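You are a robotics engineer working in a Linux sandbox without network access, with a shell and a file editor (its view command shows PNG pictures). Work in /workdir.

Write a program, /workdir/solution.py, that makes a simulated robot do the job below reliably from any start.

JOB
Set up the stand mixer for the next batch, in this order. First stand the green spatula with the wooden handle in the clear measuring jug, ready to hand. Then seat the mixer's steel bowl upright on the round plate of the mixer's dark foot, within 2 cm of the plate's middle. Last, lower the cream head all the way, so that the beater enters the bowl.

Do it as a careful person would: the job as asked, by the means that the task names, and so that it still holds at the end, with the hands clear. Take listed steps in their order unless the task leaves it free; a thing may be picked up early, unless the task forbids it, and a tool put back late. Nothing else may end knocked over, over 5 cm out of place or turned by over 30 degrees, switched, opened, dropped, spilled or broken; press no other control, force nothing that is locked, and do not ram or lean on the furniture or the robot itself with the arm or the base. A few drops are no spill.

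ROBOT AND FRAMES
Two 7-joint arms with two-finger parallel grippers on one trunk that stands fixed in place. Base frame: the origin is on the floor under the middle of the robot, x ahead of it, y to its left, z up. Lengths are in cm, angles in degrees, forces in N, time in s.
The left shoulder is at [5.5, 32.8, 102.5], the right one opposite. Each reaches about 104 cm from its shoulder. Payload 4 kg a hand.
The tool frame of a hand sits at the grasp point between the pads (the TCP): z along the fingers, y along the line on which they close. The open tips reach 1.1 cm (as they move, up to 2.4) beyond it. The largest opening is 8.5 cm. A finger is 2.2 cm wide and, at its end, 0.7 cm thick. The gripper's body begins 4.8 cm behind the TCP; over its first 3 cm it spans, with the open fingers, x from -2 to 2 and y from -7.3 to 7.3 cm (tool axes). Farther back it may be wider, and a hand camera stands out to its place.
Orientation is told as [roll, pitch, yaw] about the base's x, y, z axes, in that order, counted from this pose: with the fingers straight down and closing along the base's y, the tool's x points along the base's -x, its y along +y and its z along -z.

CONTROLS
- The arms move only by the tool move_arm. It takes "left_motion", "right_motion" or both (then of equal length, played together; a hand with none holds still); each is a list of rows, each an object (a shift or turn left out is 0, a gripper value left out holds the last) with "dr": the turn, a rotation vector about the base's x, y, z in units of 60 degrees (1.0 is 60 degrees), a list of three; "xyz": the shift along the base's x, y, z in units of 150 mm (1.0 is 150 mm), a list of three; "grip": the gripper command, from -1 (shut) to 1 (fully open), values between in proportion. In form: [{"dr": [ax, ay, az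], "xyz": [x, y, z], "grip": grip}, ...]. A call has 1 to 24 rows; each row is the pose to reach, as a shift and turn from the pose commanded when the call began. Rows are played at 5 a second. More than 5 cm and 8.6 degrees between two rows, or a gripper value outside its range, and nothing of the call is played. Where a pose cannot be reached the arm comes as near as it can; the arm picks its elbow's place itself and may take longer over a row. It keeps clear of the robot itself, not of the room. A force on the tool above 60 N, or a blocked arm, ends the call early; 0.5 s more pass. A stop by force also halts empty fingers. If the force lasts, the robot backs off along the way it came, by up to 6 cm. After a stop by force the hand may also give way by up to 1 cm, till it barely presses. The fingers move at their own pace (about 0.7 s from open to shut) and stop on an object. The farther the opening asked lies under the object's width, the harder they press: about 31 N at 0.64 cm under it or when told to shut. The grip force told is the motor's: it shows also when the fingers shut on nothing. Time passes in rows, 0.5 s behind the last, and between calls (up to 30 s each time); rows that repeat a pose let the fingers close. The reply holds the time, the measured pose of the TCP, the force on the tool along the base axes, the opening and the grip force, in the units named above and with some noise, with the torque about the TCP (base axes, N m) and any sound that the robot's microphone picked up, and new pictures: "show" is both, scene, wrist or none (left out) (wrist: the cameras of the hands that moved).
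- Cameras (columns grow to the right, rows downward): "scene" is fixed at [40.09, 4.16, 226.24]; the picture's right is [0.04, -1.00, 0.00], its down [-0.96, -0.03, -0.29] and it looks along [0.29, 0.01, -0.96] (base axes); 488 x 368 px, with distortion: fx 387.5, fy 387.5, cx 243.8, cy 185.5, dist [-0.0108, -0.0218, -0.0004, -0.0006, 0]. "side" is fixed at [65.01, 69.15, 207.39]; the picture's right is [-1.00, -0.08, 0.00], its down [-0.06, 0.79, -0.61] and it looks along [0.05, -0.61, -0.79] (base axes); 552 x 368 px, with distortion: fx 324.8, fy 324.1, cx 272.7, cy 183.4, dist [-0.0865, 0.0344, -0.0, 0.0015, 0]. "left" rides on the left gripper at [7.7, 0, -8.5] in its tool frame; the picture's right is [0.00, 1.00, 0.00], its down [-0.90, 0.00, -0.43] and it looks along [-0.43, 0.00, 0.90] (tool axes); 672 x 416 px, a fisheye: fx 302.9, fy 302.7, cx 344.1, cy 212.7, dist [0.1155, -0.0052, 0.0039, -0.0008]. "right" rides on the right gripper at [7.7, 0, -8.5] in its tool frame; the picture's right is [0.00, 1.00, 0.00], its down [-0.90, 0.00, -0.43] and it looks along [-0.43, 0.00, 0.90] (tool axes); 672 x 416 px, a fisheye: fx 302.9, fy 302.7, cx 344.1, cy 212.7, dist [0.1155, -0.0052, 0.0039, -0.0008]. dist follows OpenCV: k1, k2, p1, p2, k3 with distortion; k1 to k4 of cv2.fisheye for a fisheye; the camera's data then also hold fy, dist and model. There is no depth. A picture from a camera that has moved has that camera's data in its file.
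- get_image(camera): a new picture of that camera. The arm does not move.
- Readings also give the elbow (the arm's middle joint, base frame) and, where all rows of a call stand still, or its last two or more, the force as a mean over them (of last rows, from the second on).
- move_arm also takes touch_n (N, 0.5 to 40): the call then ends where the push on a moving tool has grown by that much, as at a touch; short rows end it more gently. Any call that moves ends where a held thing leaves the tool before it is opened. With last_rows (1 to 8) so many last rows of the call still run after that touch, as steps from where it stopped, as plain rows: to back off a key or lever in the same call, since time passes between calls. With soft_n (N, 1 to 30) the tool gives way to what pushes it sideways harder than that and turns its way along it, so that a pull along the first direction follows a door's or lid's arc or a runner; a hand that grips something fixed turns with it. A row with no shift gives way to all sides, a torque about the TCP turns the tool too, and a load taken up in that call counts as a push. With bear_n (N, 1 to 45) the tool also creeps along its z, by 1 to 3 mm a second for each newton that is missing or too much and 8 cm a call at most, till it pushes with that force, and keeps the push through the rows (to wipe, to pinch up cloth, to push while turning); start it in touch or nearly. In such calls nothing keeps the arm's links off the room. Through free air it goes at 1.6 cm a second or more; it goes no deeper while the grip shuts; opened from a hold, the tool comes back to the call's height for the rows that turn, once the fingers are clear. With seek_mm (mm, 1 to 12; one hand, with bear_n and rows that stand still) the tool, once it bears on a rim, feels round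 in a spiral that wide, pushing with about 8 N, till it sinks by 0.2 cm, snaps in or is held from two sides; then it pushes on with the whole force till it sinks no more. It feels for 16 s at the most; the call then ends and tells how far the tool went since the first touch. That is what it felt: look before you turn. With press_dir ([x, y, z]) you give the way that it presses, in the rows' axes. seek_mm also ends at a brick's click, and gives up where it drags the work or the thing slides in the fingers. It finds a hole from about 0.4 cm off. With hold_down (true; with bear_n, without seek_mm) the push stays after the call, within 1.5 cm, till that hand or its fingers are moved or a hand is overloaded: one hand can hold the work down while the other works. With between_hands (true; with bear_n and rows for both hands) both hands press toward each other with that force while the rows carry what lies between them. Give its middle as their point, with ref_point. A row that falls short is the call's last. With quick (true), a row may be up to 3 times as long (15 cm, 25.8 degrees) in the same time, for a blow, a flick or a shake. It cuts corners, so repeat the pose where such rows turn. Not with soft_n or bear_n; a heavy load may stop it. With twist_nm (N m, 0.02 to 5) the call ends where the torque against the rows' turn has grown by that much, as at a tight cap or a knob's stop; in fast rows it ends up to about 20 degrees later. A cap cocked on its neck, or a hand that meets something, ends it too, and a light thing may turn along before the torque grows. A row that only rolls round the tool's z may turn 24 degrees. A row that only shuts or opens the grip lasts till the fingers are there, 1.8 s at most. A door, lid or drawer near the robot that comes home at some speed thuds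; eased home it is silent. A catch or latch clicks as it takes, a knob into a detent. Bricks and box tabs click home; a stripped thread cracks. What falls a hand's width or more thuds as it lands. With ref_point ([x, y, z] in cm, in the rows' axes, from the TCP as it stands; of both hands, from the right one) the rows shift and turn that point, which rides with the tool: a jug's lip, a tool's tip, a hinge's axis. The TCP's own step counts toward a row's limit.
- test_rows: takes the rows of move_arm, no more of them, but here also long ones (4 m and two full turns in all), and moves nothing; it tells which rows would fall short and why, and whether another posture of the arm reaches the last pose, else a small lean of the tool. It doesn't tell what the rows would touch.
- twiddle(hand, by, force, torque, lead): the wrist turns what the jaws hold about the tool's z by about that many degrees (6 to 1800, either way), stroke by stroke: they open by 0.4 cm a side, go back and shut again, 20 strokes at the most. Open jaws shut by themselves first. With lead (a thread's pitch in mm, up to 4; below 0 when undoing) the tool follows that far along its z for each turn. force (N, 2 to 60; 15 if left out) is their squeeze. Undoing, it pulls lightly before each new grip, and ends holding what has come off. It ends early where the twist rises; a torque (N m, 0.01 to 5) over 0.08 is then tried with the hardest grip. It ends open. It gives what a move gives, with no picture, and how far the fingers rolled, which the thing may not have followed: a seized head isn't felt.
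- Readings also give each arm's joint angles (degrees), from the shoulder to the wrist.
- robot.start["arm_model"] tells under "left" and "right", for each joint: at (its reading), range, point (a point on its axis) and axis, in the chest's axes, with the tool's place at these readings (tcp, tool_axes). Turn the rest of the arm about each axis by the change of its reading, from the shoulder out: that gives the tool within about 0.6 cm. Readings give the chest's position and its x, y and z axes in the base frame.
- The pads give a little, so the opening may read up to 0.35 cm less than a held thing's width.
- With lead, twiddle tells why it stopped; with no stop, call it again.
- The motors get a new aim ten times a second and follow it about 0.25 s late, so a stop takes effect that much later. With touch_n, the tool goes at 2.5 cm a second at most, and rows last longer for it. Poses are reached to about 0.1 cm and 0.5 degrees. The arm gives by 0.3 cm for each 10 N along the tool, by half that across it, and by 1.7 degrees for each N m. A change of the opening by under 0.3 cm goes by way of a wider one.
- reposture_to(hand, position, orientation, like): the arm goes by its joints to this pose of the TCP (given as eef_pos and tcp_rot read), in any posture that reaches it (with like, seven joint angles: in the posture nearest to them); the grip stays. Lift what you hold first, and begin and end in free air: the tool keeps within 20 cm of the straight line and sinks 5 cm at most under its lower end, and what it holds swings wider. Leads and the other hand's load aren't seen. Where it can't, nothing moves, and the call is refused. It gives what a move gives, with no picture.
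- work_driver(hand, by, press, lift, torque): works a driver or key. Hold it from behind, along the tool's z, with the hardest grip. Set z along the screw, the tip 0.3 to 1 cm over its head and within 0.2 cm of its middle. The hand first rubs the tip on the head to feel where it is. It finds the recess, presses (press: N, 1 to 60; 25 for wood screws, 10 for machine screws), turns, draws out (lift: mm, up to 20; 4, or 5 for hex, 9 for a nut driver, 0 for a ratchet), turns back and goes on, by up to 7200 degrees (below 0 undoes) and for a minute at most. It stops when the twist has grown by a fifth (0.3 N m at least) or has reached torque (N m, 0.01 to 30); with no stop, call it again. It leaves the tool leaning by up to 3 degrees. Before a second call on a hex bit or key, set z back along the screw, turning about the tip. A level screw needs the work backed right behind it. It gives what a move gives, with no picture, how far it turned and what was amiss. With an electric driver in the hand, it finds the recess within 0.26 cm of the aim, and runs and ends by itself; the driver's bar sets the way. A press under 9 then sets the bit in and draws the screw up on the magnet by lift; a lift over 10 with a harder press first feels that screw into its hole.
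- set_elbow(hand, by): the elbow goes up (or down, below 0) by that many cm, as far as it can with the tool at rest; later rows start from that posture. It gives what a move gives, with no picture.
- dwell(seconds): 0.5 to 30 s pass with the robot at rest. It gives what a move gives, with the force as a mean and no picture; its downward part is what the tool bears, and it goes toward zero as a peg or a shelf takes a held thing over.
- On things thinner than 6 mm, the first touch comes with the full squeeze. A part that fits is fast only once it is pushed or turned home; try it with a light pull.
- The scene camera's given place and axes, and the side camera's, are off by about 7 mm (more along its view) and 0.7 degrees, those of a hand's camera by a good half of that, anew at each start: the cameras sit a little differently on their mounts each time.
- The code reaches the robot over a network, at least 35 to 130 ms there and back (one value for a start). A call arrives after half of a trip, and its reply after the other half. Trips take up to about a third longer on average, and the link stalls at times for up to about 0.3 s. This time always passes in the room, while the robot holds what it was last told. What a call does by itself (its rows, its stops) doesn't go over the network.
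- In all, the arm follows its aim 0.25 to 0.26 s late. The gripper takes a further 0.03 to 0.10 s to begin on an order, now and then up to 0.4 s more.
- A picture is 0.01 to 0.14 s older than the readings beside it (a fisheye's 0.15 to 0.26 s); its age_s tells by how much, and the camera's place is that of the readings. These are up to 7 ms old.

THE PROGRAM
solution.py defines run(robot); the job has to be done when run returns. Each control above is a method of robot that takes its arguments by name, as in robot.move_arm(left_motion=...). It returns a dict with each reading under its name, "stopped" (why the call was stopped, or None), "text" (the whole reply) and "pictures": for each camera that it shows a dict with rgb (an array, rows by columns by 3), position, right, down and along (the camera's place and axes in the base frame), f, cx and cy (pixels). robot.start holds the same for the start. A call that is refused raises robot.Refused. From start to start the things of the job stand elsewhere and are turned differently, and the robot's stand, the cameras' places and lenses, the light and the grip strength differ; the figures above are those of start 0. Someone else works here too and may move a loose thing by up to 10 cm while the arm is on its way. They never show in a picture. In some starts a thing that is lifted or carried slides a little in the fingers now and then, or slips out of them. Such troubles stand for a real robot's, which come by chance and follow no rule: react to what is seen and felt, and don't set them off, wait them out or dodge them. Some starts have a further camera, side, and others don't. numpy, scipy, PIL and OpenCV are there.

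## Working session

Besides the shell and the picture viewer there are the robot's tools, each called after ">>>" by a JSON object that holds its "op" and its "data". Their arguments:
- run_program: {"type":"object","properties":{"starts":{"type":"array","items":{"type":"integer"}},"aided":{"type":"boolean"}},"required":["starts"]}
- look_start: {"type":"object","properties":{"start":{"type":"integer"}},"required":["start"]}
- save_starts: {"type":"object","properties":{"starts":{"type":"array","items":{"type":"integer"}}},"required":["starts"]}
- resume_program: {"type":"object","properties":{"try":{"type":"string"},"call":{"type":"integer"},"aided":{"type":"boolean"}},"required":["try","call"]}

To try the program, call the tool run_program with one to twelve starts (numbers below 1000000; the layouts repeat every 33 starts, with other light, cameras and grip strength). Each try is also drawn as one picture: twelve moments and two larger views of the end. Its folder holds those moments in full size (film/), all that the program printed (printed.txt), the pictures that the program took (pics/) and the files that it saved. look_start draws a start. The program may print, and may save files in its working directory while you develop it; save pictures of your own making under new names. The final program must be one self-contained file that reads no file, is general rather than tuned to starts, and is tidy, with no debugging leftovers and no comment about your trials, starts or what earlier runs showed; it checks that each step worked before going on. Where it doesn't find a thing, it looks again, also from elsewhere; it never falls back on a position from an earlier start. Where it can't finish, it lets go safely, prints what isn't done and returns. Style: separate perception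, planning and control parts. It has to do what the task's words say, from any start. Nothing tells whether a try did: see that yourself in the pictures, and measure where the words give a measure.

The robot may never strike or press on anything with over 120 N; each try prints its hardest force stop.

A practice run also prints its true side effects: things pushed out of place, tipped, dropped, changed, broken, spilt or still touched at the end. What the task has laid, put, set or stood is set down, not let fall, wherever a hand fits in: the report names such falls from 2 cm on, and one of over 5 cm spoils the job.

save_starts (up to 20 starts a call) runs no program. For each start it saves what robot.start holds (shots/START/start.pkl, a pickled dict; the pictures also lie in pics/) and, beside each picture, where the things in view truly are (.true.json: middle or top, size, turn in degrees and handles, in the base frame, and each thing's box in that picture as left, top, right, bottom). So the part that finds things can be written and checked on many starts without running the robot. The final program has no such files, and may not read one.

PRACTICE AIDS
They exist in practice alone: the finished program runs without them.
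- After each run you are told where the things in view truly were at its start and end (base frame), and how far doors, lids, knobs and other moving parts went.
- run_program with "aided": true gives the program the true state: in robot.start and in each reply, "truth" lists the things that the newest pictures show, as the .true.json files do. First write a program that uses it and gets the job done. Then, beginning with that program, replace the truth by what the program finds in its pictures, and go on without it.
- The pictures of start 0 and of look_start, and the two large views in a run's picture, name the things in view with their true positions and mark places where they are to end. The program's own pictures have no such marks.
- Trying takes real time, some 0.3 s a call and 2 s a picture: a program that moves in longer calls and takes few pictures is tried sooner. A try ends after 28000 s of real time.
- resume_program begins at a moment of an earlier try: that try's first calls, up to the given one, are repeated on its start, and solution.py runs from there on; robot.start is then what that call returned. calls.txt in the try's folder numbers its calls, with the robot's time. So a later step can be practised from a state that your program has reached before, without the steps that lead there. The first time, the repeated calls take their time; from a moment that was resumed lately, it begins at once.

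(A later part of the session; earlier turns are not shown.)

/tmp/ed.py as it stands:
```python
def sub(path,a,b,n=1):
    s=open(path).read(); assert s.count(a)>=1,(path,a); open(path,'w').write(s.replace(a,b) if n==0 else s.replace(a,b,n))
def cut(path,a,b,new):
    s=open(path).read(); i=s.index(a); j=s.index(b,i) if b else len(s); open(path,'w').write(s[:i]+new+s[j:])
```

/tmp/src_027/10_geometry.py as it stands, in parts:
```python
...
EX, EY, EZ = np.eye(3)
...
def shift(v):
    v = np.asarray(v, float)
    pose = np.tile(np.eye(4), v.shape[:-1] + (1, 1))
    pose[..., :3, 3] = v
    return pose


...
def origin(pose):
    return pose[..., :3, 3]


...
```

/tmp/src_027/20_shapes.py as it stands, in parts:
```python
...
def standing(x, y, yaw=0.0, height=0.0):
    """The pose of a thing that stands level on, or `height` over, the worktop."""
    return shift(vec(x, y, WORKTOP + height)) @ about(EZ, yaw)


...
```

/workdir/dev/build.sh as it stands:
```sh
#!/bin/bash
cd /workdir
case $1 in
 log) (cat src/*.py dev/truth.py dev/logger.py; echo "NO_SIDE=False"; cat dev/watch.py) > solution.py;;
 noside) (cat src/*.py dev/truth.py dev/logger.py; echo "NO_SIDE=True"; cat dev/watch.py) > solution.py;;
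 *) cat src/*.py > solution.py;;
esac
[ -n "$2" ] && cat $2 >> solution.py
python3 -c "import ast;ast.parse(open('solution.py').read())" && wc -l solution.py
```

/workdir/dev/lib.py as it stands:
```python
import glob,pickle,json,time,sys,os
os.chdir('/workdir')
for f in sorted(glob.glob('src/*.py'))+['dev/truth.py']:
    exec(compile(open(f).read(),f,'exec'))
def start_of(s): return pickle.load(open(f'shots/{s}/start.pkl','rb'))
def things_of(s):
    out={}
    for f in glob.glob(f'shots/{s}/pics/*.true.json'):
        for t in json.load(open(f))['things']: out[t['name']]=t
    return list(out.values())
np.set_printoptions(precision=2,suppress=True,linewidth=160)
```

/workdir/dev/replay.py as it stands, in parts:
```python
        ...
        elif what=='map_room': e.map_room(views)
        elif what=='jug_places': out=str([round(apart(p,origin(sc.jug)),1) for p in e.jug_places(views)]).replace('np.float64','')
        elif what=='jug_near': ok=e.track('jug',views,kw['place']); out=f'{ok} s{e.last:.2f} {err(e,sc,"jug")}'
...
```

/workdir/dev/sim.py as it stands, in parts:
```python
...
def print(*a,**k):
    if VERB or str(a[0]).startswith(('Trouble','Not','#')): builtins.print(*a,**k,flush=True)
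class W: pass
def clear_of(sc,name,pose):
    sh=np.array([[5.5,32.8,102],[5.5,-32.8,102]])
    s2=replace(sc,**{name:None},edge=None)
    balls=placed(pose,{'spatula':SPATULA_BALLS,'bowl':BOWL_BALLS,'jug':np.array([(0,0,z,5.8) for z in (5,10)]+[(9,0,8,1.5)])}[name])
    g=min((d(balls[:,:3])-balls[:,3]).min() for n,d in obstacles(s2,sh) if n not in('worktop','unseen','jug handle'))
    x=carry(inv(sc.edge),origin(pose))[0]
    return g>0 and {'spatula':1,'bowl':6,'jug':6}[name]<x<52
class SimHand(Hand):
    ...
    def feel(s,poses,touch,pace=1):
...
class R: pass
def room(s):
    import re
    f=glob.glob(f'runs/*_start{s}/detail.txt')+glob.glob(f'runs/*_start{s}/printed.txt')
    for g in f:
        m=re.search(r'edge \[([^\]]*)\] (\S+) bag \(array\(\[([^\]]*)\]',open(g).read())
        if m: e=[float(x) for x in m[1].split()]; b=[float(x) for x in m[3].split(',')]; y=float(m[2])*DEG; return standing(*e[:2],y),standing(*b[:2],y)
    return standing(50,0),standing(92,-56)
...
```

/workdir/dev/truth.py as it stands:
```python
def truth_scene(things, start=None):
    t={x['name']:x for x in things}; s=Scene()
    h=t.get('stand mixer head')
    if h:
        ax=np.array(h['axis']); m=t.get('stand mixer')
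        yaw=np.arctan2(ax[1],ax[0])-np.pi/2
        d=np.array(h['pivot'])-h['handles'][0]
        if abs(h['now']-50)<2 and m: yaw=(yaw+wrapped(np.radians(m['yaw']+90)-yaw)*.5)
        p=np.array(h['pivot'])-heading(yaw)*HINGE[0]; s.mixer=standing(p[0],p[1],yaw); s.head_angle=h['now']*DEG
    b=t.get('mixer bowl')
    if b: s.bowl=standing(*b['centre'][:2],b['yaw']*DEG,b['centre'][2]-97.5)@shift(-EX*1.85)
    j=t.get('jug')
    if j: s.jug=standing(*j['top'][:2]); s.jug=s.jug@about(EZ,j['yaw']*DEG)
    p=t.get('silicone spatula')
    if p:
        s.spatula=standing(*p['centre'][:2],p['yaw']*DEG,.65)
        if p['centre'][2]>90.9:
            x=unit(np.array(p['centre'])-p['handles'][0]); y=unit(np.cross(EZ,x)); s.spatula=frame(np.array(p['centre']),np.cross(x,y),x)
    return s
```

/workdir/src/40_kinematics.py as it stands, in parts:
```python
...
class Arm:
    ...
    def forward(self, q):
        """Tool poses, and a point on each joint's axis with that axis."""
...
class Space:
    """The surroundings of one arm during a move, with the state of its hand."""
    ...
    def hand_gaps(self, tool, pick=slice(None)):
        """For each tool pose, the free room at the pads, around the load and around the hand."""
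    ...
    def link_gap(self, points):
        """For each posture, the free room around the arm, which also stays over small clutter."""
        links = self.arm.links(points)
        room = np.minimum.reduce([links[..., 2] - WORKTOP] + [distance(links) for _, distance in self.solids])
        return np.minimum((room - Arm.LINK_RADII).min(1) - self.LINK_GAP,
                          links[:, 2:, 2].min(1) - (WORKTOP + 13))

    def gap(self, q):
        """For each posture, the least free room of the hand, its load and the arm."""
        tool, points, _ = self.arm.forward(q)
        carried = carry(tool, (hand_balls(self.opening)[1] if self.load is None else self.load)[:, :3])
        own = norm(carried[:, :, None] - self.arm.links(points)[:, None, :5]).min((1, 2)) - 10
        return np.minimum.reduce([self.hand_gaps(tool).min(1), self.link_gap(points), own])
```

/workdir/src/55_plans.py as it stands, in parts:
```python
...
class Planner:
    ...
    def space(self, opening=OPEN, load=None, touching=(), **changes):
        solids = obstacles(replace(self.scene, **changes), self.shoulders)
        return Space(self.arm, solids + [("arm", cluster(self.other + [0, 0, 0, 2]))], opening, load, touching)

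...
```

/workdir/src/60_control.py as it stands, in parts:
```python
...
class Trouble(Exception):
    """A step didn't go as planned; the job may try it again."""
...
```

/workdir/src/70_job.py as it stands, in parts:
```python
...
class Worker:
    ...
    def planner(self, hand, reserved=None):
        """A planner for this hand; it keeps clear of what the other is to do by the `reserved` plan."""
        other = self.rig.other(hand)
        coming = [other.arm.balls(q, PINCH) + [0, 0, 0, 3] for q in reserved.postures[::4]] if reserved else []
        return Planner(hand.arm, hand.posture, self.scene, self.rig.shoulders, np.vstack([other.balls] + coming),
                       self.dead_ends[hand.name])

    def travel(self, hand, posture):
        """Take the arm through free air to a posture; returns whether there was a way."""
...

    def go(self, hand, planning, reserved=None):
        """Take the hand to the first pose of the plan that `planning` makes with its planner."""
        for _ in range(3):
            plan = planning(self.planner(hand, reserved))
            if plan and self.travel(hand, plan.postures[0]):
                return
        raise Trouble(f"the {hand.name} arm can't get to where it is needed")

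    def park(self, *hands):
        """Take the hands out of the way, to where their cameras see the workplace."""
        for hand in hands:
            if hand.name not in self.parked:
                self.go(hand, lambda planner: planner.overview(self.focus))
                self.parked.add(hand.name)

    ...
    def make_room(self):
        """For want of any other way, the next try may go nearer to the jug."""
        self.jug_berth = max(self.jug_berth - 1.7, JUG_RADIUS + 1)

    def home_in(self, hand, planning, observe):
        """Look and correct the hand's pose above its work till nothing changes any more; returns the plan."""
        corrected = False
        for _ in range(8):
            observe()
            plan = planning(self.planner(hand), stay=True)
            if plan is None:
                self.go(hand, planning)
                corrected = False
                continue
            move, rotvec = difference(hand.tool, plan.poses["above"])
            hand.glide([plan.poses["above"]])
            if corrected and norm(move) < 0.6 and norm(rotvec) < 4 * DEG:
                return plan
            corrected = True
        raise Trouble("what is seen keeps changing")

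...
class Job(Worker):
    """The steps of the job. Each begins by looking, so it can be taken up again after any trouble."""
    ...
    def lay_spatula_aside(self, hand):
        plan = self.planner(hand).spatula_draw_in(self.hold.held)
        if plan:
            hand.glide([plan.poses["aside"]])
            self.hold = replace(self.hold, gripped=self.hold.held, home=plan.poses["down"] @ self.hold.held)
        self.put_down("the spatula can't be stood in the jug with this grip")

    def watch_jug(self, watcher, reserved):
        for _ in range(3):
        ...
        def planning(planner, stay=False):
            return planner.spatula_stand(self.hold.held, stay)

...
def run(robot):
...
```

```bash
cd /workdir; cat dev/w8.py dev/w8.sh; cat src/10_geometry.py src/30_models.py
```

```text
"""spatula dropped anywhere near the jug; only the spatula step"""
__name__='x'
exec(open('/workdir/dev/sim.py').read())
Job.seat_bowl=Job.lower_head=lambda s:None
for seed in map(int,sys.argv[1:]):
    s=seed%23; robot=R(); robot.start=start_of(s); W.sc=truth_scene(things_of(s)); W.sc.edge,W.sc.bag=room(s)
    W.rng=np.random.default_rng(seed); W.hold=None; W.steps=W.hops=0; W.sag=None; W.slip=W.mover=None; W.hang=0
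    while True:
        new=standing(*(origin(W.sc.jug)[:2]+W.rng.normal(size=2)*13),W.rng.uniform(0,7),.65)
        if clear_of(W.sc,'spatula',new): break
    W.sc.spatula=new
    t=time.time(); print('# seed',seed,'jug',origin(W.sc.jug)[:2].round(),'at',origin(new)[:2].round(),round(yaw_of(new)/DEG),end=' '); run(robot); print('#  hops',W.hops,'%.0fs'%(time.time()-t))
export OMP_NUM_THREADS=1; cd /workdir; (python3 dev/w8.py $(seq $1 2 $2) > /tmp/a.txt 2>&1 & python3 dev/w8.py $(seq $(($1+1)) 2 $2) > /tmp/b.txt 2>&1; wait); cat /tmp/a.txt /tmp/b.txt | sed "s/Trouble: the spatula had to be slid out of a tight spot./S/; s/Trouble: the spatula can't be stood in the jug with this grip./ASIDE/; s/Trouble: neither hand can get at the spatula./NONE/; s/# back spatula straight [0-9.]*//" | tr '\n' ' ' | sed 's/# seed/\nseed/g; s/# //g' | cut -c1-220
"""Set up the stand mixer: spatula into the jug, bowl onto the plate, head down.

The file has five parts: geometry, the shapes of the things, perception, planning and control;
the job at the end ties them together. Lengths are in cm and angles in radians. A pose is a
4 x 4 matrix in the base frame, and most helpers also take stacks of poses.
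"""
import itertools
import warnings
from contextlib import suppress
from dataclasses import dataclass, replace
from functools import cache, cached_property

import cv2
import numpy as np
from scipy import ndimage
from scipy.sparse import coo_matrix
from scipy.sparse.csgraph import dijkstra
from scipy.spatial import ConvexHull, cKDTree
from scipy.spatial.transform import Rotation

# ======================================================================================
# Geometry
# ======================================================================================

DEG = np.pi / 180
EX, EY, EZ = np.eye(3)
HANDS = ("left", "right")
inv = np.linalg.inv


def norm(v):
    return np.linalg.norm(v, axis=-1)


def unit(v):
    return v / (norm(v)[..., None] + 1e-12)


def vec(x, y, z):
    return np.stack(np.broadcast_arrays(x, y, z), -1).astype(float)


def heading(angle):
    return vec(np.cos(angle), np.sin(angle), 0)


def bearing(v):
    return np.arctan2(v[..., 1], v[..., 0])


def wrapped(angle):
    return (angle + np.pi) % (2 * np.pi) - np.pi


def shift(v):
    v = np.asarray(v, float)
    pose = np.tile(np.eye(4), v.shape[:-1] + (1, 1))
    pose[..., :3, 3] = v
    return pose


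def spin(rotvec):
    rotvec = np.asarray(rotvec, float)
    pose = shift(np.zeros_like(rotvec))
    pose[..., :3, :3] = Rotation.from_rotvec(rotvec.reshape(-1, 3)).as_matrix().reshape(
        rotvec.shape[:-1] + (3, 3))
    return pose


def about(axis, angle):
    return spin(np.multiply.outer(angle, axis))


def frame(place, z, x):
    """The pose at `place` whose z axis is `z` and whose x axis leans toward `x`."""
    place, z, x = np.broadcast_arrays(place, unit(z), x)
    y = unit(np.cross(z, x))
    pose = shift(place)
    pose[..., :3, :3] = np.stack([np.cross(y, z), y, z], -1)
    return pose


def origin(pose):
    return pose[..., :3, 3]


def yaw_of(pose):
    return bearing(pose[..., :3, 0])


def carry(pose, points):
    """Points of a pose's own frame, in the outer frame."""
    points = np.asarray(points, float)
    if points.ndim == 1:
        return pose[..., :3, :3] @ points + origin(pose)
    return points @ np.swapaxes(pose[..., :3, :3], -1, -2) + origin(pose)[..., None, :]


def difference(start, goal):
    """The shift and the rotation vector that take one pose to another, in the outer axes."""
    turn = goal[..., :3, :3] @ np.swapaxes(start[..., :3, :3], -1, -2)
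    rotvec = Rotation.from_matrix(turn.reshape(-1, 3, 3)).as_rotvec()
    return origin(goal) - origin(start), rotvec.reshape(turn.shape[:-1])


def nudged(pose, move, rotvec):
    """The pose shifted, and turned about its own origin, in the outer axes."""
    return shift(origin(pose) + move) @ spin(rotvec) @ shift(-origin(pose)) @ pose


def between(start, goal, part):
    move, rotvec = difference(start, goal)
    return nudged(start, move * part, rotvec * part)


def apart(a, b):
    """The distance between two places, seen from above."""
    return norm((a - b)[..., :2])


def grid(*axes):
    """Every combination of the given values, as one flat array for each axis."""
    return [a.ravel() for a in np.meshgrid(*axes, indexing="ij")]


def circle(radius, height, count=48):
    return heading(np.linspace(0, 2 * np.pi, count + 1)) * radius + EZ * height


# ======================================================================================
# Perception: how the things look
# ======================================================================================

AROUND = unit(np.array([side for side in itertools.product((-1, 0, 1), repeat=3) if any(side)]))


class Body:
    """A convex piece of a thing, whose silhouette shows as an edge of the given look."""

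    def __init__(self, points, look, clear=False, pose=np.eye(4)):
        self.look, self.clear, self.window = look, clear, None
        self.points = carry(pose, points[ConvexHull(points).vertices])
        sides = AROUND @ pose[:3, :3].T
        self.planes = np.c_[sides, -(self.points @ sides.T).max(0)]

    def curve(self, eye):
        """The silhouette seen from `eye`, counterclockwise."""
        towards = unit(self.points - eye)
        ahead = towards.mean(0)
        seen = towards @ frame(eye, ahead, np.roll(ahead, 1) * [1, -1, 1] + 0.01)[:3, :3]
        if seen[:, 2].min() < 0.05:
            return self.points[:0]
        order = ConvexHull(seen[:, :2] / seen[:, 2:]).vertices[::-1]
        return self.points[np.r_[order, order[0]]]

    def blocks(self, eye, points):
        """Whether the piece stands between the eye and each of the points."""
        at_eye = self.planes[:, :3] @ eye + self.planes[:, 3] + 0.45
        at_point = points @ self.planes[:, :3].T + self.planes[:, 3] + 0.45
        crossing = at_eye / (at_eye - at_point + 1e-9)
        enters = np.where(at_eye > 0, np.where(at_point < 0, crossing, 2), 0).max(1)
        leaves = np.where((at_eye <= 0) & (at_point > 0), crossing, 1).min(1)
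        return enters < leaves


@dataclass
class Ring:
    """A level circle on a thing; with `window`, it shows only through that other ring."""
    radius: float
    height: float
    look: str
    window: object = None
    clear = True

    def curve(self, eye):
        return circle(self.radius, self.height)

    def lets_see(self, eye, points):
        part = (self.height - points[:, 2:]) / (eye[2] - points[:, 2:])
        return (eye[2] > self.height) & (norm((points + (eye - points) * part)[:, :2]) < self.radius - 0.3)


def rounded(corners, radius):
    """Points on a solid that is grown by `radius` from the given corners."""
    return (np.array(corners, float)[:, None] + radius * AROUND).reshape(-1, 3)


def prism(profile, half_width):
    """The corners of a solid with this (x, z) profile."""
    return [(x, y, z) for x, z in profile for y in (-half_width, half_width)]


def slab(outline, half_thickness):
    """The corners of a flat piece with this (x, half width) outline."""
    return np.array([(x, side * y, z) for x, y in outline for side in (-1, 1)
                     for z in (-half_thickness, half_thickness)])


def revolved(profile, count=32):
    return np.vstack([circle(radius, height, count) for radius, height in profile])


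@cache
def mixer_model(head_angle):
    corners = [(x, y, 0) for x in (-7.05, 20.8) for y in (-9.1, 9.1)]
    foot = np.vstack([revolved([(2.6, 0.2), (3.2, 1.0), (3.2, 2.4), (2.8, 3.3), (1.8, 3.7)], 16) + corner
                      for corner in corners])
    column = rounded(prism([(13.75, 2), (21.2, 2), (21.2, 21.9), (13.75, 21.9)], 4.4), 1.0)
    housing = rounded(prism([(1.4, 1), (-26.6, 1), (-26.6, 6.3), (-21.2, 10.85), (1.4, 10.85)], 5.2), 1.0)
    hub = revolved([(4.25, -2.3), (4.25, -0.1)], 24) - EX * 20.65
    bar = rounded([BAR - EY * BAR_HALF, BAR + EY * BAR_HALF], 0.5)
    head = head_pose(np.eye(4), head_angle)
    return [Body(foot, "dark"), Body(column, "dark"), Ring(PLATE_RADIUS, PLATE_TOP, "bright"),
            Body(housing, "cream", pose=head), Body(hub, "dark", pose=head), Body(bar, "dark", pose=head)]


FIRST_HEAD_PIECE = 3
RIM = Ring(BOWL_RADIUS, BOWL_HEIGHT, "line")
MODELS = {
    "mixer": mixer_model(HEAD_RAISED),
    "bowl": [RIM, Ring(4.4, 1.1, "line", RIM),
             Body(revolved([(4.5, 0.1), (6.8, 2.3), (8.35, 4.3), (9.3, 7.0), (9.8, 10), (BOWL_RADIUS, BOWL_HEIGHT)]),
                  "step")],
    "jug": [Ring(4.05, 0.15, "thread"), Ring(JUG_RADIUS, JUG_HEIGHT, "faint"),
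            Body(revolved([(5.05, 0.1), (JUG_RADIUS, JUG_HEIGHT)]), "faint", clear=True)],
    "spatula": [Body(slab([(3.0, 1.1), (4.4, 2.0), (6.4, 2.6), (12.5, 2.7), (13.3, 1.6)], 0.2), "green", True),
                Body(slab([(-13.4, 0.3), (-13.0, 0.7), (-12, 0.9), (2.9, 0.7)], 0.35), "brown", True)],
    "bag": [Body(np.array(prism([(-6.8, 0), (6.8, 0), (6.8, 29.6), (-6.8, 29.6)], 12.8)), "brown")],
}


def finger_pieces(opening):
    """Convex pieces, in the tool frame, that cover the fingers as the hand's camera sees them."""
    half, tip = opening / 2, finger_reach(opening)
    pad = [(half, tip), (half + 0.8, tip), (half + 1.5, tip - 3), (half, tip - 4.5)]
    links = [(half + 0.2, tip - 4.6), (half + 2.6, tip - 4.9), (half / 2 + 4, -7), (half / 2 + 4, -9.5), (0.6, -9.5)]
    pieces = [np.array([(x * depth, side * y, z) for y, z in outline for x in (-1, 1)])
              for outline, depth in ((pad, 1.1), (links, 1.6)) for side in (-1, 1)]
    return pieces + [np.array([(x, y, z) for x in (-2, 2) for y in (-4, 4) for z in (-6.4, -9)])]
```

```bash
cd /workdir; cat dev/sim.py | head -150; cat /tmp/ed.py; export OMP_NUM_THREADS=1; (timeout 200 python3 dev/w8.py 34 > /tmp/a.txt 2>&1 &  timeout 200 python3 dev/w8.py 46 > /tmp/b.txt 2>&1; wait); head -20 /tmp/a.txt /tmp/b.txt | cut -c1-200
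```

```text
"""Kinematic stand-in: planning only. usage: sim.py mode first last [variants]"""
exec(open('/workdir/dev/lib.py').read())
import copy, builtins
VERB=int(os.environ.get('V',0))
def print(*a,**k):
    if VERB or str(a[0]).startswith(('Trouble','Not','#')): builtins.print(*a,**k,flush=True)
class W: pass
def clear_of(sc,name,pose):
    sh=np.array([[5.5,32.8,102],[5.5,-32.8,102]])
    s2=replace(sc,**{name:None},edge=None)
    balls=placed(pose,{'spatula':SPATULA_BALLS,'bowl':BOWL_BALLS,'jug':np.array([(0,0,z,5.8) for z in (5,10)]+[(9,0,8,1.5)])}[name])
    g=min((d(balls[:,:3])-balls[:,3]).min() for n,d in obstacles(s2,sh) if n not in('worktop','unseen','jug handle'))
    x=carry(inv(sc.edge),origin(pose))[0]
    return g>0 and {'spatula':1,'bowl':6,'jug':6}[name]<x<52
class SimHand(Hand):
    def __init__(s,robot,name,readings): Hand0.__init__(s,robot,name,readings); s.q=np.radians(robot.start[name+'_joint angles']); s.op=8.5
    tool=property(lambda s:s.arm.forward(s.q[None])[0][0]); posture=property(lambda s:s.q); opening=property(lambda s:s.op)
    def grip(s,o):
        s.op=o
        if o==0 and s.q is not None:
            if norm(carry(head_pose(W.sc.mixer,W.sc.head_angle),BAR)-origin(s.tool))<1.6: s.op=1.1
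            for n,w in(('spatula',1.8),('bowl',.7)):
                l=carry(inv(getattr(W.sc,n)),origin(s.tool))
                if (n=='spatula' and abs(l[1])<2 and abs(l[2])<4 and abs(l[0])<13) or (n=='bowl' and abs(norm(l[:2])-9.8)<1.5 and l[2]<15):
                    W.hold=(s,n,inv(s.tool)@getattr(W.sc,n)); s.op=w
                    if n=='bowl':
                        ax=unit(np.cross(EZ,origin(W.sc.bowl)-origin(s.tool))); g=origin(s.tool); W.sag=inv(s.tool)@shift(g)@about(ax,W.rng.uniform(2,12)*DEG)@shift(-g)@s.tool
        elif W.hold and W.hold[0] is s:
            n=W.hold[1]; W.hold=None; p=getattr(W.sc,n)
            if n=='bowl' and p[2,2]<.9:
                W.sc.bowl=standing(*carry(p,BELLY)[:2],W.rng.uniform(0,7),.6)@shift(BELLY)@about(EY,PROPPED)@shift(-BELLY); print('# PROPPED',end=' ')
            elif n=='bowl': W.sc.bowl=standing(*carry(p,BELLY)[:2],yaw_of(p),PLATE_TOP if off_centre(p,W.sc.mixer)<6 else 0)
            elif abs(p[2,0])<.5: W.sc.spatula=standing(*origin(p)[:2],yaw_of(p),.65)
    def moved(s):
        W.steps+=1
        if W.hold and W.hold[0] is s:
            _,n,h=W.hold
            if n=='bowl' and W.sag is not None: W.hold=(s,n,W.sag@h); W.sag=None; h=W.hold[2]
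            setattr(W.sc,n,s.tool@h)
            if n=='bowl' and getattr(W,'hang',0) and origin(s.tool@h)[2]>95.5 and W.rng.random()<.15:
                W.hang=0; W.hold=(s,n,inv(s.tool)@slipped(s.tool@h,s.tool,-EZ*3.4,-EX*30)); W.sc.bowl=s.tool@W.hold[2]; print('# HANG at %.0f'%off_centre(W.sc.bowl,W.sc.mixer),end=' '); return
            if n==W.slip and W.rng.random()<(.06 if n=='spatula' else .03):
                p=s.tool@h
                for k in range(200):
                    new=standing(*(origin(p)[:2]+W.rng.normal(size=2)*(3+k/10)),yaw_of(p)+W.rng.normal()*.5,.65 if n=='spatula' else 0)
                    if clear_of(W.sc,n,new): break
                print('  SLIP',n,origin(p),origin(new),yaw_of(new)/DEG); setattr(W.sc,n,new); W.hold=None; s.op=0; W.slip=None; raise Trouble('slipped')
        n=W.mover
        if n and norm(origin(s.tool)-origin(getattr(W.sc,n))-EZ*(0 if n=='spatula' else 15))<(25 if n=='jug' else 17):
            for k in range(50):
                new=shift(heading(W.rng.uniform(0,7))*W.rng.uniform(6,10))@getattr(W.sc,n)@about(EZ,W.rng.normal()*.2)
                if clear_of(W.sc,n,new): print('  MOVE',n,origin(new)); setattr(W.sc,n,new); break
            W.mover=None
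    def feel(s,poses,touch,pace=1):
        for a,b in zip([s.tool]+poses,poses):
            m,r=difference(a,b); n=int(max(norm(m)/(.5 if m[2]<-.9*norm(m) else 2),norm(r)/.1))+1
            for k in range(1,n+1):
                s.q,ok=s.arm.solve(s.q[None],between(a,b,k/n)[None],4); s.q=s.q[0]; s.moved()
                if W.hold and W.hold[0] is s and m[2]<-.9*norm(m):
                    p=getattr(W.sc,W.hold[1])
                    low=min(carry(p,SPATULA_TIP)[2]-.4,origin(p)[2]-.6) if W.hold[1]=='spatula' else underside(p,BOWL_BALLS)-(PLATE_TOP if off_centre(p,W.sc.mixer)<6 else 0)
                    if low<WORKTOP: return True
                if s.op==0 and touch==2 and k>1 and carry(s.tool,tip_corners(0))[:,2].min()<WORKTOP+1.1: return True
                if s.op==1.1:
                    l=carry(inv(W.sc.mixer),carry(s.tool,EZ*1.))-HINGE; W.sc.head_angle=max(0,np.arctan2(l[2],-l[0])-np.arctan2(BAR[2],-BAR[0]))
                    if W.sc.head_angle==0: return True
        return False
    def wipe(s,move,force):
        s.feel([shift(move)@s.tool],None); W.sc.spatula=shift(move*.9)@W.sc.spatula; print('# slid',move[:2],end=' ')
    def hop(s,q,splits=2):
        q0=s.q; W.hops+=1
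        for t in (.33,.66,1): s.q=q0+(q-q0)*t; s.moved()
Hand0=Hand; Hand=SimHand
Rig.look=lambda s,*a,**k:[1]; Rig.first_views=lambda s:[1]
class Eyes:
    def __init__(s): s.s=Scene()
    def scene(s): return s.s
    def focus(s,v): return origin(W.sc.mixer)+EZ*10
    def track(s,n,v,place=None):
        setattr(s.s,n,shift(W.rng.normal(size=3)*[.05,.05,0])@getattr(W.sc,n)); return True
    find=track
    def spot_jug(s,v,p): return s.track('jug',v)
    def stays(s,n,v): return apart(origin(getattr(s.s,n)),origin(getattr(W.sc,n)))<2
    def map_room(s,v): s.s.edge=W.sc.edge; s.s.bag=W.sc.bag
    def jug_places(s,v): return [origin(W.sc.jug)]
    def put(s,n,p): setattr(s.s,n,p)
    def see_bowl_handle(s,v): pass
    def in_hand(s,n,p,t,v): return getattr(W.sc,n)
    def see_head(s,v): s.s.head_angle=W.sc.head_angle
class R: pass
def room(s):
    import re
    f=glob.glob(f'runs/*_start{s}/detail.txt')+glob.glob(f'runs/*_start{s}/printed.txt')
    for g in f:
        m=re.search(r'edge \[([^\]]*)\] (\S+) bag \(array\(\[([^\]]*)\]',open(g).read())
        if m: e=[float(x) for x in m[1].split()]; b=[float(x) for x in m[3].split(',')]; y=float(m[2])*DEG; return standing(*e[:2],y),standing(*b[:2],y)
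    return standing(50,0),standing(92,-56)
_go=Worker.go
def go(self,hand,planning,reserved=None):
    try: return _go(self,hand,planning,reserved)
    except Trouble:
        import traceback; p=planning(self.planner(hand,reserved))
        print('#   go failed',hand.name,[f.name for f in traceback.extract_stack()[-4:-1]],'plan',p and round(p.cost,1),end=' '); raise
Worker.go=go
_br=Planner.put_back
def br(self,hold,stay=False):
    p=_br(self,hold,stay)
    print('# back',hold.name,'straight' if stay else 'route',p and round(p.cost,1),end=' '); return p
Planner.put_back=br
_pu=Worker.pick_up
def pu(self,hand,name,planning):
    _pu(self,hand,name,planning)
    if name=='spatula':
        r=inv(self.hold.held); t,ro=np.arctan2(r[0,2],-r[2,2])/DEG,np.arcsin(r[2,1])/DEG
        if abs(t-10)>12 or abs(ro)>3: print('# odd grip %.0f %.0f'%(t,ro),end=' ')
    if name=='bowl': print('# %s tilt %.0f'%(hand.name,np.arccos(-inv(self.hold.held)[2,2])/DEG),end=' ')
Worker.pick_up=pu
ATTEMPTS=8
if __name__=='__main__':
  mode=sys.argv[1]
  for seed in map(int,sys.argv[2:]):
    s=seed%100; robot=R(); robot.start=start_of(s); W.sc=truth_scene(things_of(s)); W.sc.edge,W.sc.bag=room(s)
    W.rng=np.random.default_rng(seed); W.hold=None; W.steps=W.hops=0; W.sag=None
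    W.slip=W.rng.choice(['spatula','spatula','bowl']) if 's' in mode else None; W.mover=W.rng.choice(['spatula','jug','bowl']) if 'm' in mode else None
    W.hang='h' in mode; t=time.time(); print('# seed',seed,W.slip,W.mover,end=' '); run(robot); print('#  hops',W.hops,'%.0fs'%(time.time()-t))
def sub(path,a,b,n=1):
    s=open(path).read(); assert s.count(a)>=1,(path,a); open(path,'w').write(s.replace(a,b) if n==0 else s.replace(a,b,n))
def cut(path,a,b,new):
    s=open(path).read(); i=s.index(a); j=s.index(b,i) if b else len(s); open(path,'w').write(s[:i]+new+s[j:])
==> /tmp/a.txt <==
# seed 34 jug [ 88. -32.] at [ 94. -24.] -44 # slid [-3.  0.] Trouble: the spatula had to be slid out of a tight spot.
# odd grip 21 16 #   go failed right ['carry_on', 'stand_spatula', 'lower_spatula'] plan 3.3 Trouble: the right arm can't get to where it is needed.
#   go failed right ['carry_on', 'stand_spatula', 'lower_spatula'] plan 3.7 Trouble: the right arm can't get to where it is needed.
#   go failed right ['carry_on', 'stand_spatula', 'lower_spatula'] plan 4.0 Trouble: the right arm can't get to where it is needed.
#   go failed right ['carry_on', 'stand_spatula', 'lower_spatula'] plan 4.7 Trouble: the right arm can't get to where it is needed.
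#   go failed right ['carry_on', 'stand_spatula', 'lower_spatula'] plan 5.5 Trouble: the right arm can't get to where it is needed.
#   go failed right ['carry_on', 'stand_spatula', 'lower_spatula'] plan 5.6 Trouble: the right arm can't get to where it is needed.
#   go failed right ['carry_on', 'stand_spatula', 'lower_spatula'] plan 6.8 Trouble: the right arm can't get to where it is needed.
# back spatula straight None # back spatula route None Not done: stand the spatula in the jug; seat the bowl on the plate; lower the head
#  hops 69 38s

==> /tmp/b.txt <==
# seed 46 jug [ 80. -26.] at [ 87. -22.] -50 # odd grip 35 -8 #   go failed right ['carry_on', 'stand_spatula', 'lower_spatula'] plan 3.2 Trouble: the right arm can't get to where it is needed.
#   go failed right ['carry_on', 'stand_spatula', 'lower_spatula'] plan 3.7 Trouble: the right arm can't get to where it is needed.
#   go failed right ['carry_on', 'stand_spatula', 'lower_spatula'] plan 4.1 Trouble: the right arm can't get to where it is needed.
#   go failed right ['carry_on', 'stand_spatula', 'lower_spatula'] plan 4.6 Trouble: the right arm can't get to where it is needed.
#   go failed right ['carry_on', 'stand_spatula', 'lower_spatula'] plan 5.6 Trouble: the right arm can't get to where it is needed.
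#   go failed right ['carry_on', 'stand_spatula', 'lower_spatula'] plan 7.9 Trouble: the right arm can't get to where it is needed.
#   go failed right ['carry_on', 'stand_spatula', 'lower_spatula'] plan 8.3 Trouble: the right arm can't get to where it is needed.
#   go failed right ['carry_on', 'stand_spatula', 'lower_spatula'] plan 9.0 Trouble: the right arm can't get to where it is needed.
# back spatula straight None # back spatula route None Not done: stand the spatula in the jug; seat the bowl on the plate; lower the head
#  hops 65 37s
```

```bash
cd /workdir; cat > dev/w9.py <<'E'
__name__='x'
exec(open('/workdir/dev/sim.py').read())
Job.seat_bowl=Job.lower_head=lambda s:None
ATTEMPTS=3
_pr=plan_route
def plan_route(space,start,goal,risk=None):
    r=_pr(space,start,goal,risk)
    if r is None:
        tool,points,_=space.arm.forward(np.array([start,goal]))
        print('# noroute gaps',space.gap(np.array([start,goal])).round(2),space.hand_gaps(tool).round(1).tolist(),space.link_gap(points).round(1),'q',np.degrees(start).round(),np.degrees(goal).round())
        for n,d in space.solids:
            g=Space(space.arm,[(n,d)],space.opening,space.load)
            gs=[g.hand_gaps(shift(EZ*u)@tool[:1]).min().round(1) for u in (0,3,6,9,12)]
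            if min(gs)<2: print('#    ',n,gs)
        raise SystemExit
    return r
for seed in map(int,sys.argv[1:]):
    s=seed%23; robot=R(); robot.start=start_of(s); W.sc=truth_scene(things_of(s)); W.sc.edge,W.sc.bag=room(s)
    W.rng=np.random.default_rng(seed); W.hold=None; W.steps=W.hops=0; W.sag=None; W.slip=W.mover=None; W.hang=0
    while True:
        new=standing(*(origin(W.sc.jug)[:2]+W.rng.normal(size=2)*13),W.rng.uniform(0,7),.65)
        if clear_of(W.sc,'spatula',new): break
    W.sc.spatula=new
    print('# seed',seed)
    try: run(robot)
    except SystemExit: pass
E
export OMP_NUM_THREADS=1; (timeout 300 python3 dev/w9.py 34 57 6 > /tmp/a.txt 2>&1 &  timeout 300 python3 dev/w9.py 46 59 > /tmp/b.txt 2>&1; wait); cat /tmp/a.txt /tmp/b.txt | cut -c1-260 | sed 's/np.float64//g'
```

```text
# seed 34
# slid [-3.  0.] Trouble: the spatula had to be slid out of a tight spot.
# odd grip 21 16 # noroute gaps [-1.06  5.34] [[3.9, -1.1, 3.6], [13.1, 5.3, 11.6]] [ 4.3 11.2] q [ 27.  59.  47.  33. 145. -71. -50.] [  32.   45.   92.   59.   85.  -58. -136.]
#     beater [(4.4), (3.1), (1.1), (0.6), (1.3)]
#     jug [(0.5), (0.2), (-0.1), (-0.2), (2.5)]
#     jug handle [(-1.1), (-1.1), (-1.1), (0.4), (3.4)]
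# seed 57
# slid [-9.  6.] Trouble: the spatula had to be slid out of a tight spot.
# noroute gaps [-0.75  5.34] [[4.0, -0.8, 3.9], [9.7, 5.3, 8.7]] [ 4.9 12.2] q [ 32.  60.  64.  38. 135. -80. -21.] [  31.   46.   87.   66.   76.  -60. -121.]
#     jug [(0.9), (0.6), (0.3), (0.1), (2.6)]
#     jug handle [(-0.8), (-0.8), (-0.8), (0.4), (3.4)]
# seed 6
# noroute gaps [-0.87  5.34] [[5.6, -0.9, 5.9], [11.2, 5.3, 12.2]] [10.9 11.6] q [ 14.  55.  34.  38. 144. -74.  27.] [ 10.  50.  27.  20. -22.  41.  -0.]
#     jug [(0.2), (-0.1), (-0.4), (-0.4), (2.5)]
#     jug handle [(-0.9), (-0.9), (-0.9), (0.5), (3.5)]
# seed 46
# odd grip 35 -8 # noroute gaps [-0.9   5.34] [[0.2, -0.9, 0.6], [15.9, 5.3, 15.2]] [ 2.1 14.4] q [ 25.  58. -10.  35.  43.  76. -89.] [  -7.   26.   -5.   43.  -21.   61. -153.]
#     beater [(2.1), (1.9), (1.8), (1.8), (2.6)]
#     jug [(1.5), (1.2), (0.8), (0.7), (2.8)]
#     jug handle [(-0.9), (-0.9), (-0.9), (0.4), (3.4)]
# seed 59
# noroute gaps [-0.26  5.34] [[5.5, -0.3, 6.5], [18.2, 5.3, 10.6]] [10.8 12.1] q [ -12.   49.    3.   43.  -11.   82. -124.] [ 44.  47.  31.  40.  55.  75. -80.]
#     jug [(1.6), (1.3), (0.9), (0.8), (2.9)]
#     jug handle [(-0.3), (-0.3), (-0.3), (0.4), (3.4)]
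```

```bash
cd /workdir; python3 - <<'E'
exec(open('/tmp/ed.py').read())
p='src/70_job.py'
cut(p,"    def go(self, hand, planning, reserved=None):","    def park(",'''    def arrives(self, hand, planning, reserved=None):
        """Take the hand to the first pose of the plan that `planning` makes; returns whether there was a way."""
        for _ in range(3):
            plan = planning(self.planner(hand, reserved))
            if plan and self.travel(hand, plan.postures[0]):
                return True
        return False

    def go(self, hand, planning, reserved=None):
        if not self.arrives(hand, planning, reserved):
            raise Trouble(f"the {hand.name} arm can't get to where it is needed")

''')
sub(p,'''        else:
            self.go(hand, planning)
        plan = self.home_in(hand, planning, observe)
        hand.feel([shift(-EZ * 1.5) @ plan.poses["down"]], touch=3)''','''        elif not self.arrives(hand, planning):
            self.lay_spatula_aside(hand)
        plan = self.home_in(hand, planning, observe)
        hand.feel([shift(-EZ * 1.5) @ plan.poses["down"]], touch=3)''')
sub(p,'''            self.hold = replace(self.hold, gripped=self.hold.held, home=plan.poses["down"] @ self.hold.held)
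''','''            self.hold = replace(self.hold, gripped=self.hold.held, home=plan.poses["down"] @ self.hold.held)
        else:
            self.make_room()
''')
E
export OMP_NUM_THREADS=1; (timeout 400 python3 dev/w8.py 34 57 6 > /tmp/a.txt 2>&1 &  timeout 400 python3 dev/w8.py 46 59 > /tmp/b.txt 2>&1; wait); cat /tmp/a.txt /tmp/b.txt | cut -c1-260 | sed 's/np.float64//g'
```

```text
# seed 34 jug [ 88. -32.] at [ 94. -24.] -44 # slid [-3.  0.] Trouble: the spatula had to be slid out of a tight spot.
# odd grip 21 16 # back spatula straight None # back spatula route None Trouble: the spatula can't be stood in the jug with this grip.
# odd grip 21 16 # back spatula straight 4.1 Trouble: the spatula can't be stood in the jug with this grip.
# odd grip 35 0 #  hops 88 17s
# seed 57 jug [ 88. -32.] at [ 92. -26.] -23 # slid [-9.  6.] Trouble: the spatula had to be slid out of a tight spot.
# back spatula straight None # back spatula route None Trouble: the spatula can't be stood in the jug with this grip.
#  hops 79 14s
# seed 6 jug [100. -27.] at [ 88. -22.] 19 # back spatula straight 0.1 Trouble: the spatula can't be stood in the jug with this grip.
#  hops 60 10s
# seed 46 jug [ 80. -26.] at [ 87. -22.] -50 # odd grip 35 -8 # back spatula straight None # back spatula route None Trouble: the spatula can't be stood in the jug with this grip.
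# slid [-3.  3.] Trouble: the spatula had to be slid out of a tight spot.
# odd grip 20 8 # back spatula straight None # back spatula route None Trouble: the spatula can't be stood in the jug with this grip.
# odd grip 21 16 #  hops 75 18s
# seed 59 jug [ 79. -24.] at [ 77. -39.] 42 # back spatula straight 0.1 Trouble: the spatula can't be stood in the jug with this grip.
#  hops 53 13s
```

```bash
cd /workdir; cp -r src /tmp/src_029; dev/build.sh log; cat dev/det.sh; cat dev/watch.py | head -60
```

```text
2516 solution.py
#!/bin/bash
sed 's/move_arm stopped: stopped in row \([0-9]*\) (\([a-z]*\) hand): the force on the tool changed by as much.*/touch row \1 \2/; s/  */ /g; s/\[ /[/g' $1/detail.txt | cut -c1-170

# ---------------- dev: log what the real Eyes see (and, in aided runs, their error)
def _err(e,n):
    if not LOG.truth: return ''
    sc=truth_scene(list(LOG.truth.values())); a,b=getattr(e.scene(),n,None),getattr(sc,n,None)
    if a is None or b is None: return ''
    d=origin(a)-origin(b)
    if n=='bowl': d=carry(a,vec(1.85,0,7.5))-carry(b,vec(1.85,0,7.5))
    ang=abs(wrapped(yaw_of(a)-yaw_of(b)))/DEG if n!='jug' and abs(a[2,0])<.8 else 0
    return f'err {d} {ang:.1f}deg'+(' <<<<<<' if norm(d)>1.2 or ang>12 else '')
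def _watch(meth):
    f=getattr(Eyes,meth)
    def g(self,*a):
        views=next(x for x in a if isinstance(x,list)); name=a[0] if isinstance(a[0],str) else {'see_bowl_handle':'bowl','map_room':'bag','spot_jug':'jug'}.get(meth,'')
        LOG.note(meth+' '+name,views,args=[x for x in a if x is not views],belief=(self.belief.poses,self.belief.covariance,self.belief.head_angle),edge=self.edge)
        old=self.belief.poses.get(name); self.last=0; t=time.process_time()
        r=f(self,*a); new=self.belief.poses.get(name); out=''
        if new is not None: out=f'{origin(new)} yaw {yaw_of(new)/DEG:.0f} tilt {np.arccos(min(abs(new[2,2]),1))/DEG:.0f}'
        if old is not None and new is not None and norm(origin(new)-origin(old))>1: out+=f' shifted {origin(new)-origin(old)}'
        if meth=='see_head': out=f'{self.belief.head_angle/DEG:.1f}'
        if meth=='jug_places': out=str(np.array(r)[:,:2]).replace('\n','')
        print(f'  {meth} {name} v{views[0].number}+{len(views)} {r if isinstance(r,(bool,np.bool_)) else ""} s{self.last:.2f} {time.process_time()-t:.1f}s {out} {_err(self,name) if name else ""}')
        return r
    setattr(Eyes,meth,g)
for _m in ('find','track','map_room','jug_places','see_bowl_handle','in_hand','see_head','stays','spot_jug'): _watch(_m)
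_follow,_accept=Eyes.follow,Eyes.accept
def _f(self,*a): r=_follow(self,*a); self.last=r[1]; return r
def _a(self,n,f,s): self.last=max(s,self.last); return _accept(self,n,f,s)
Eyes.follow,Eyes.accept=_f,_a
import os as _os
if NO_SIDE:
    _init=Rig.__init__
    def _i(self,robot): _init(self,robot); self.fixed_cameras=['scene']
    Rig.__init__=_i
```

>>> {"op": "run_program", "data": {"starts": [85,82,80], "aided": true}}

```text
start 85: the program ran to its end; ended at 289 s after 180 calls; force stops 0; side effects: none; picture: runs/029_start85/film.png
truly, at the start (base frame, cm): silicone spatula middle [68.9, -32.7, 90.6], turned 94.0 degrees; jug top [83.4, -31.0, 90.4], turned -12.0 degrees; mixer bowl middle [70.9, 26.4, 97.5], turned 0.0 degrees; stand mixer middle [84.7, 0.0, 101.2], turned -90.0 degrees; stand mixer head middle [94.3, 0.0, 126.2], turned to 50.0 degrees (shut 0.0, open 50.0)
truly, at the end (base frame, cm): silicone spatula middle [86.6, -33.6, 102.7], turned 140.0 degrees; jug top [83.2, -30.9, 90.4], turned -12.0 degrees; mixer bowl middle [78.3, -0.7, 101.6], turned -56.0 degrees; stand mixer middle [84.7, 0.0, 101.2], turned -90.0 degrees; stand mixer head middle [85.8, 0.0, 118.6], turned to -0.0 degrees (shut 0.0, open 50.0)
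truly, parts that move: stand mixer head turns from 0 (shut) to 50 (open) degrees: 50 at the start, -0 to 50 on the way, -0 at the end; dial turns from 0 (shut) to 355 (open) degrees: 0 at the start, 0 to 0 on the way, 0 at the end; stand mixer beater turns from 0 (shut) to 180 (open) degrees: 0 at the start, 0 to 0 on the way, 0 at the end; stand mixer speed dial turns from 0 (shut) to 120 (open) degrees: 0 at the start, 0 to 0 on the way, 0 at the end; top grey unit drawer slides from 0 (shut) to 475 (open) mm: 0 at the start, 0 to 0 on the way, 0 at the end
Done: the spatula stands in the jug, the bowl is on the plate and the head is down.
== end call 180 t=288 cpu=90 pictures 95

start 82: the program ran to its end; ended at 375 s after 234 calls; force stops 0; side effects: none; picture: runs/029_start82/film.png
truly, at the start (base frame, cm): silicone spatula middle [52.8, -15.9, 90.6], turned 82.0 degrees; jug top [72.4, -38.0, 90.4], turned -97.0 degrees; mixer bowl middle [75.3, 25.4, 97.5], turned 0.0 degrees; stand mixer middle [79.7, -5.0, 101.2], turned -90.0 degrees; stand mixer head middle [89.3, -5.0, 126.2], turned to 50.0 degrees (shut 0.0, open 50.0); measuring jug middle [72.2, -39.5, 97.2], turned -97.0 degrees; dial middle [64.7, 56.0, 94.8], turned to 0.0 degrees (shut 0.0, open 355.0); kitchen timer middle [64.7, 56.0, 91.7], turned -90.0 degrees
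truly, at the end (base frame, cm): silicone spatula middle [75.2, -41.4, 102.8], turned 126.0 degrees; jug top [72.3, -37.9, 90.4], turned -97.0 degrees; mixer bowl middle [73.5, -5.6, 101.6], turned -47.0 degrees; stand mixer middle [79.7, -5.0, 101.2], turned -90.0 degrees; stand mixer head middle [80.8, -5.0, 118.6], turned to -0.0 degrees (shut 0.0, open 50.0)
truly, parts that move: stand mixer head turns from 0 (shut) to 50 (open) degrees: 50 at the start, -0 to 50 on the way, -0 at the end; dial turns from 0 (shut) to 355 (open) degrees: 0 at the start, 0 to 0 on the way, 0 at the end; stand mixer beater turns from 0 (shut) to 180 (open) degrees: 0 at the start, 0 to 0 on the way, 0 at the end; right dry goods cupboard sliding door slides from 0 (shut) to 440 (open) mm: 0 at the start, 0 to 0 on the way, 0 at the end; stand mixer speed dial turns from 0 (shut) to 120 (open) degrees: 0 at the start, 0 to 0 on the way, 0 at the end
Trouble: the spatula is no longer where it was.
Trouble: the jug had to be found anew.
Done: the spatula stands in the jug, the bowl is on the plate and the head is down.
== end call 234 t=375 cpu=127 pictures 125

start 80: the program ran to its end; ended at 309 s after 191 calls; force stops 0; side effects: none; picture: runs/029_start80/film.png
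truly, at the start (base frame, cm): silicone spatula middle [57.8, -1.0, 90.6], turned 95.0 degrees; jug top [61.4, -29.1, 90.4], turned -97.0 degrees; mixer bowl middle [88.3, 33.7, 97.5], turned 0.0 degrees; stand mixer middle [84.7, 5.0, 101.2], turned -90.0 degrees; stand mixer head middle [94.3, 5.0, 126.2], turned to 50.0 degrees (shut 0.0, open 50.0); measuring jug middle [61.2, -30.6, 97.2], turned -97.0 degrees
truly, at the end (base frame, cm): silicone spatula middle [65.1, -31.5, 102.9], turned 147.0 degrees; jug top [61.3, -29.1, 90.4], turned -97.0 degrees; mixer bowl middle [78.6, 4.4, 101.6], turned -57.0 degrees; stand mixer middle [84.7, 5.0, 101.2], turned -90.0 degrees; stand mixer head middle [85.8, 5.0, 118.6], turned to -0.0 degrees (shut 0.0, open 50.0); measuring jug middle [61.1, -30.5, 97.2], turned -97.0 degrees
truly, parts that move: stand mixer head turns from 0 (shut) to 50 (open) degrees: 50 at the start, -0 to 50 on the way, -0 at the end; stand mixer beater turns from 0 (shut) to 180 (open) degrees: 0 at the start, 0 to 0 on the way, 0 at the end; right dry goods cupboard sliding door slides from 0 (shut) to 440 (open) mm: 0 at the start, 0 to 0 on the way, 0 at the end; stand mixer speed dial turns from 0 (shut) to 120 (open) degrees: 0 at the start, 0 to 0 on the way, 0 at the end; dial turns from 0 (shut) to 355 (open) degrees: 0 at the start, 0 to 0 on the way, 0 at the end
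Trouble: the spatula had to be slid out of a tight spot.
Done: the spatula stands in the jug, the bowl is on the plate and the head is down.
== end call 191 t=309 cpu=113 pictures 105
```

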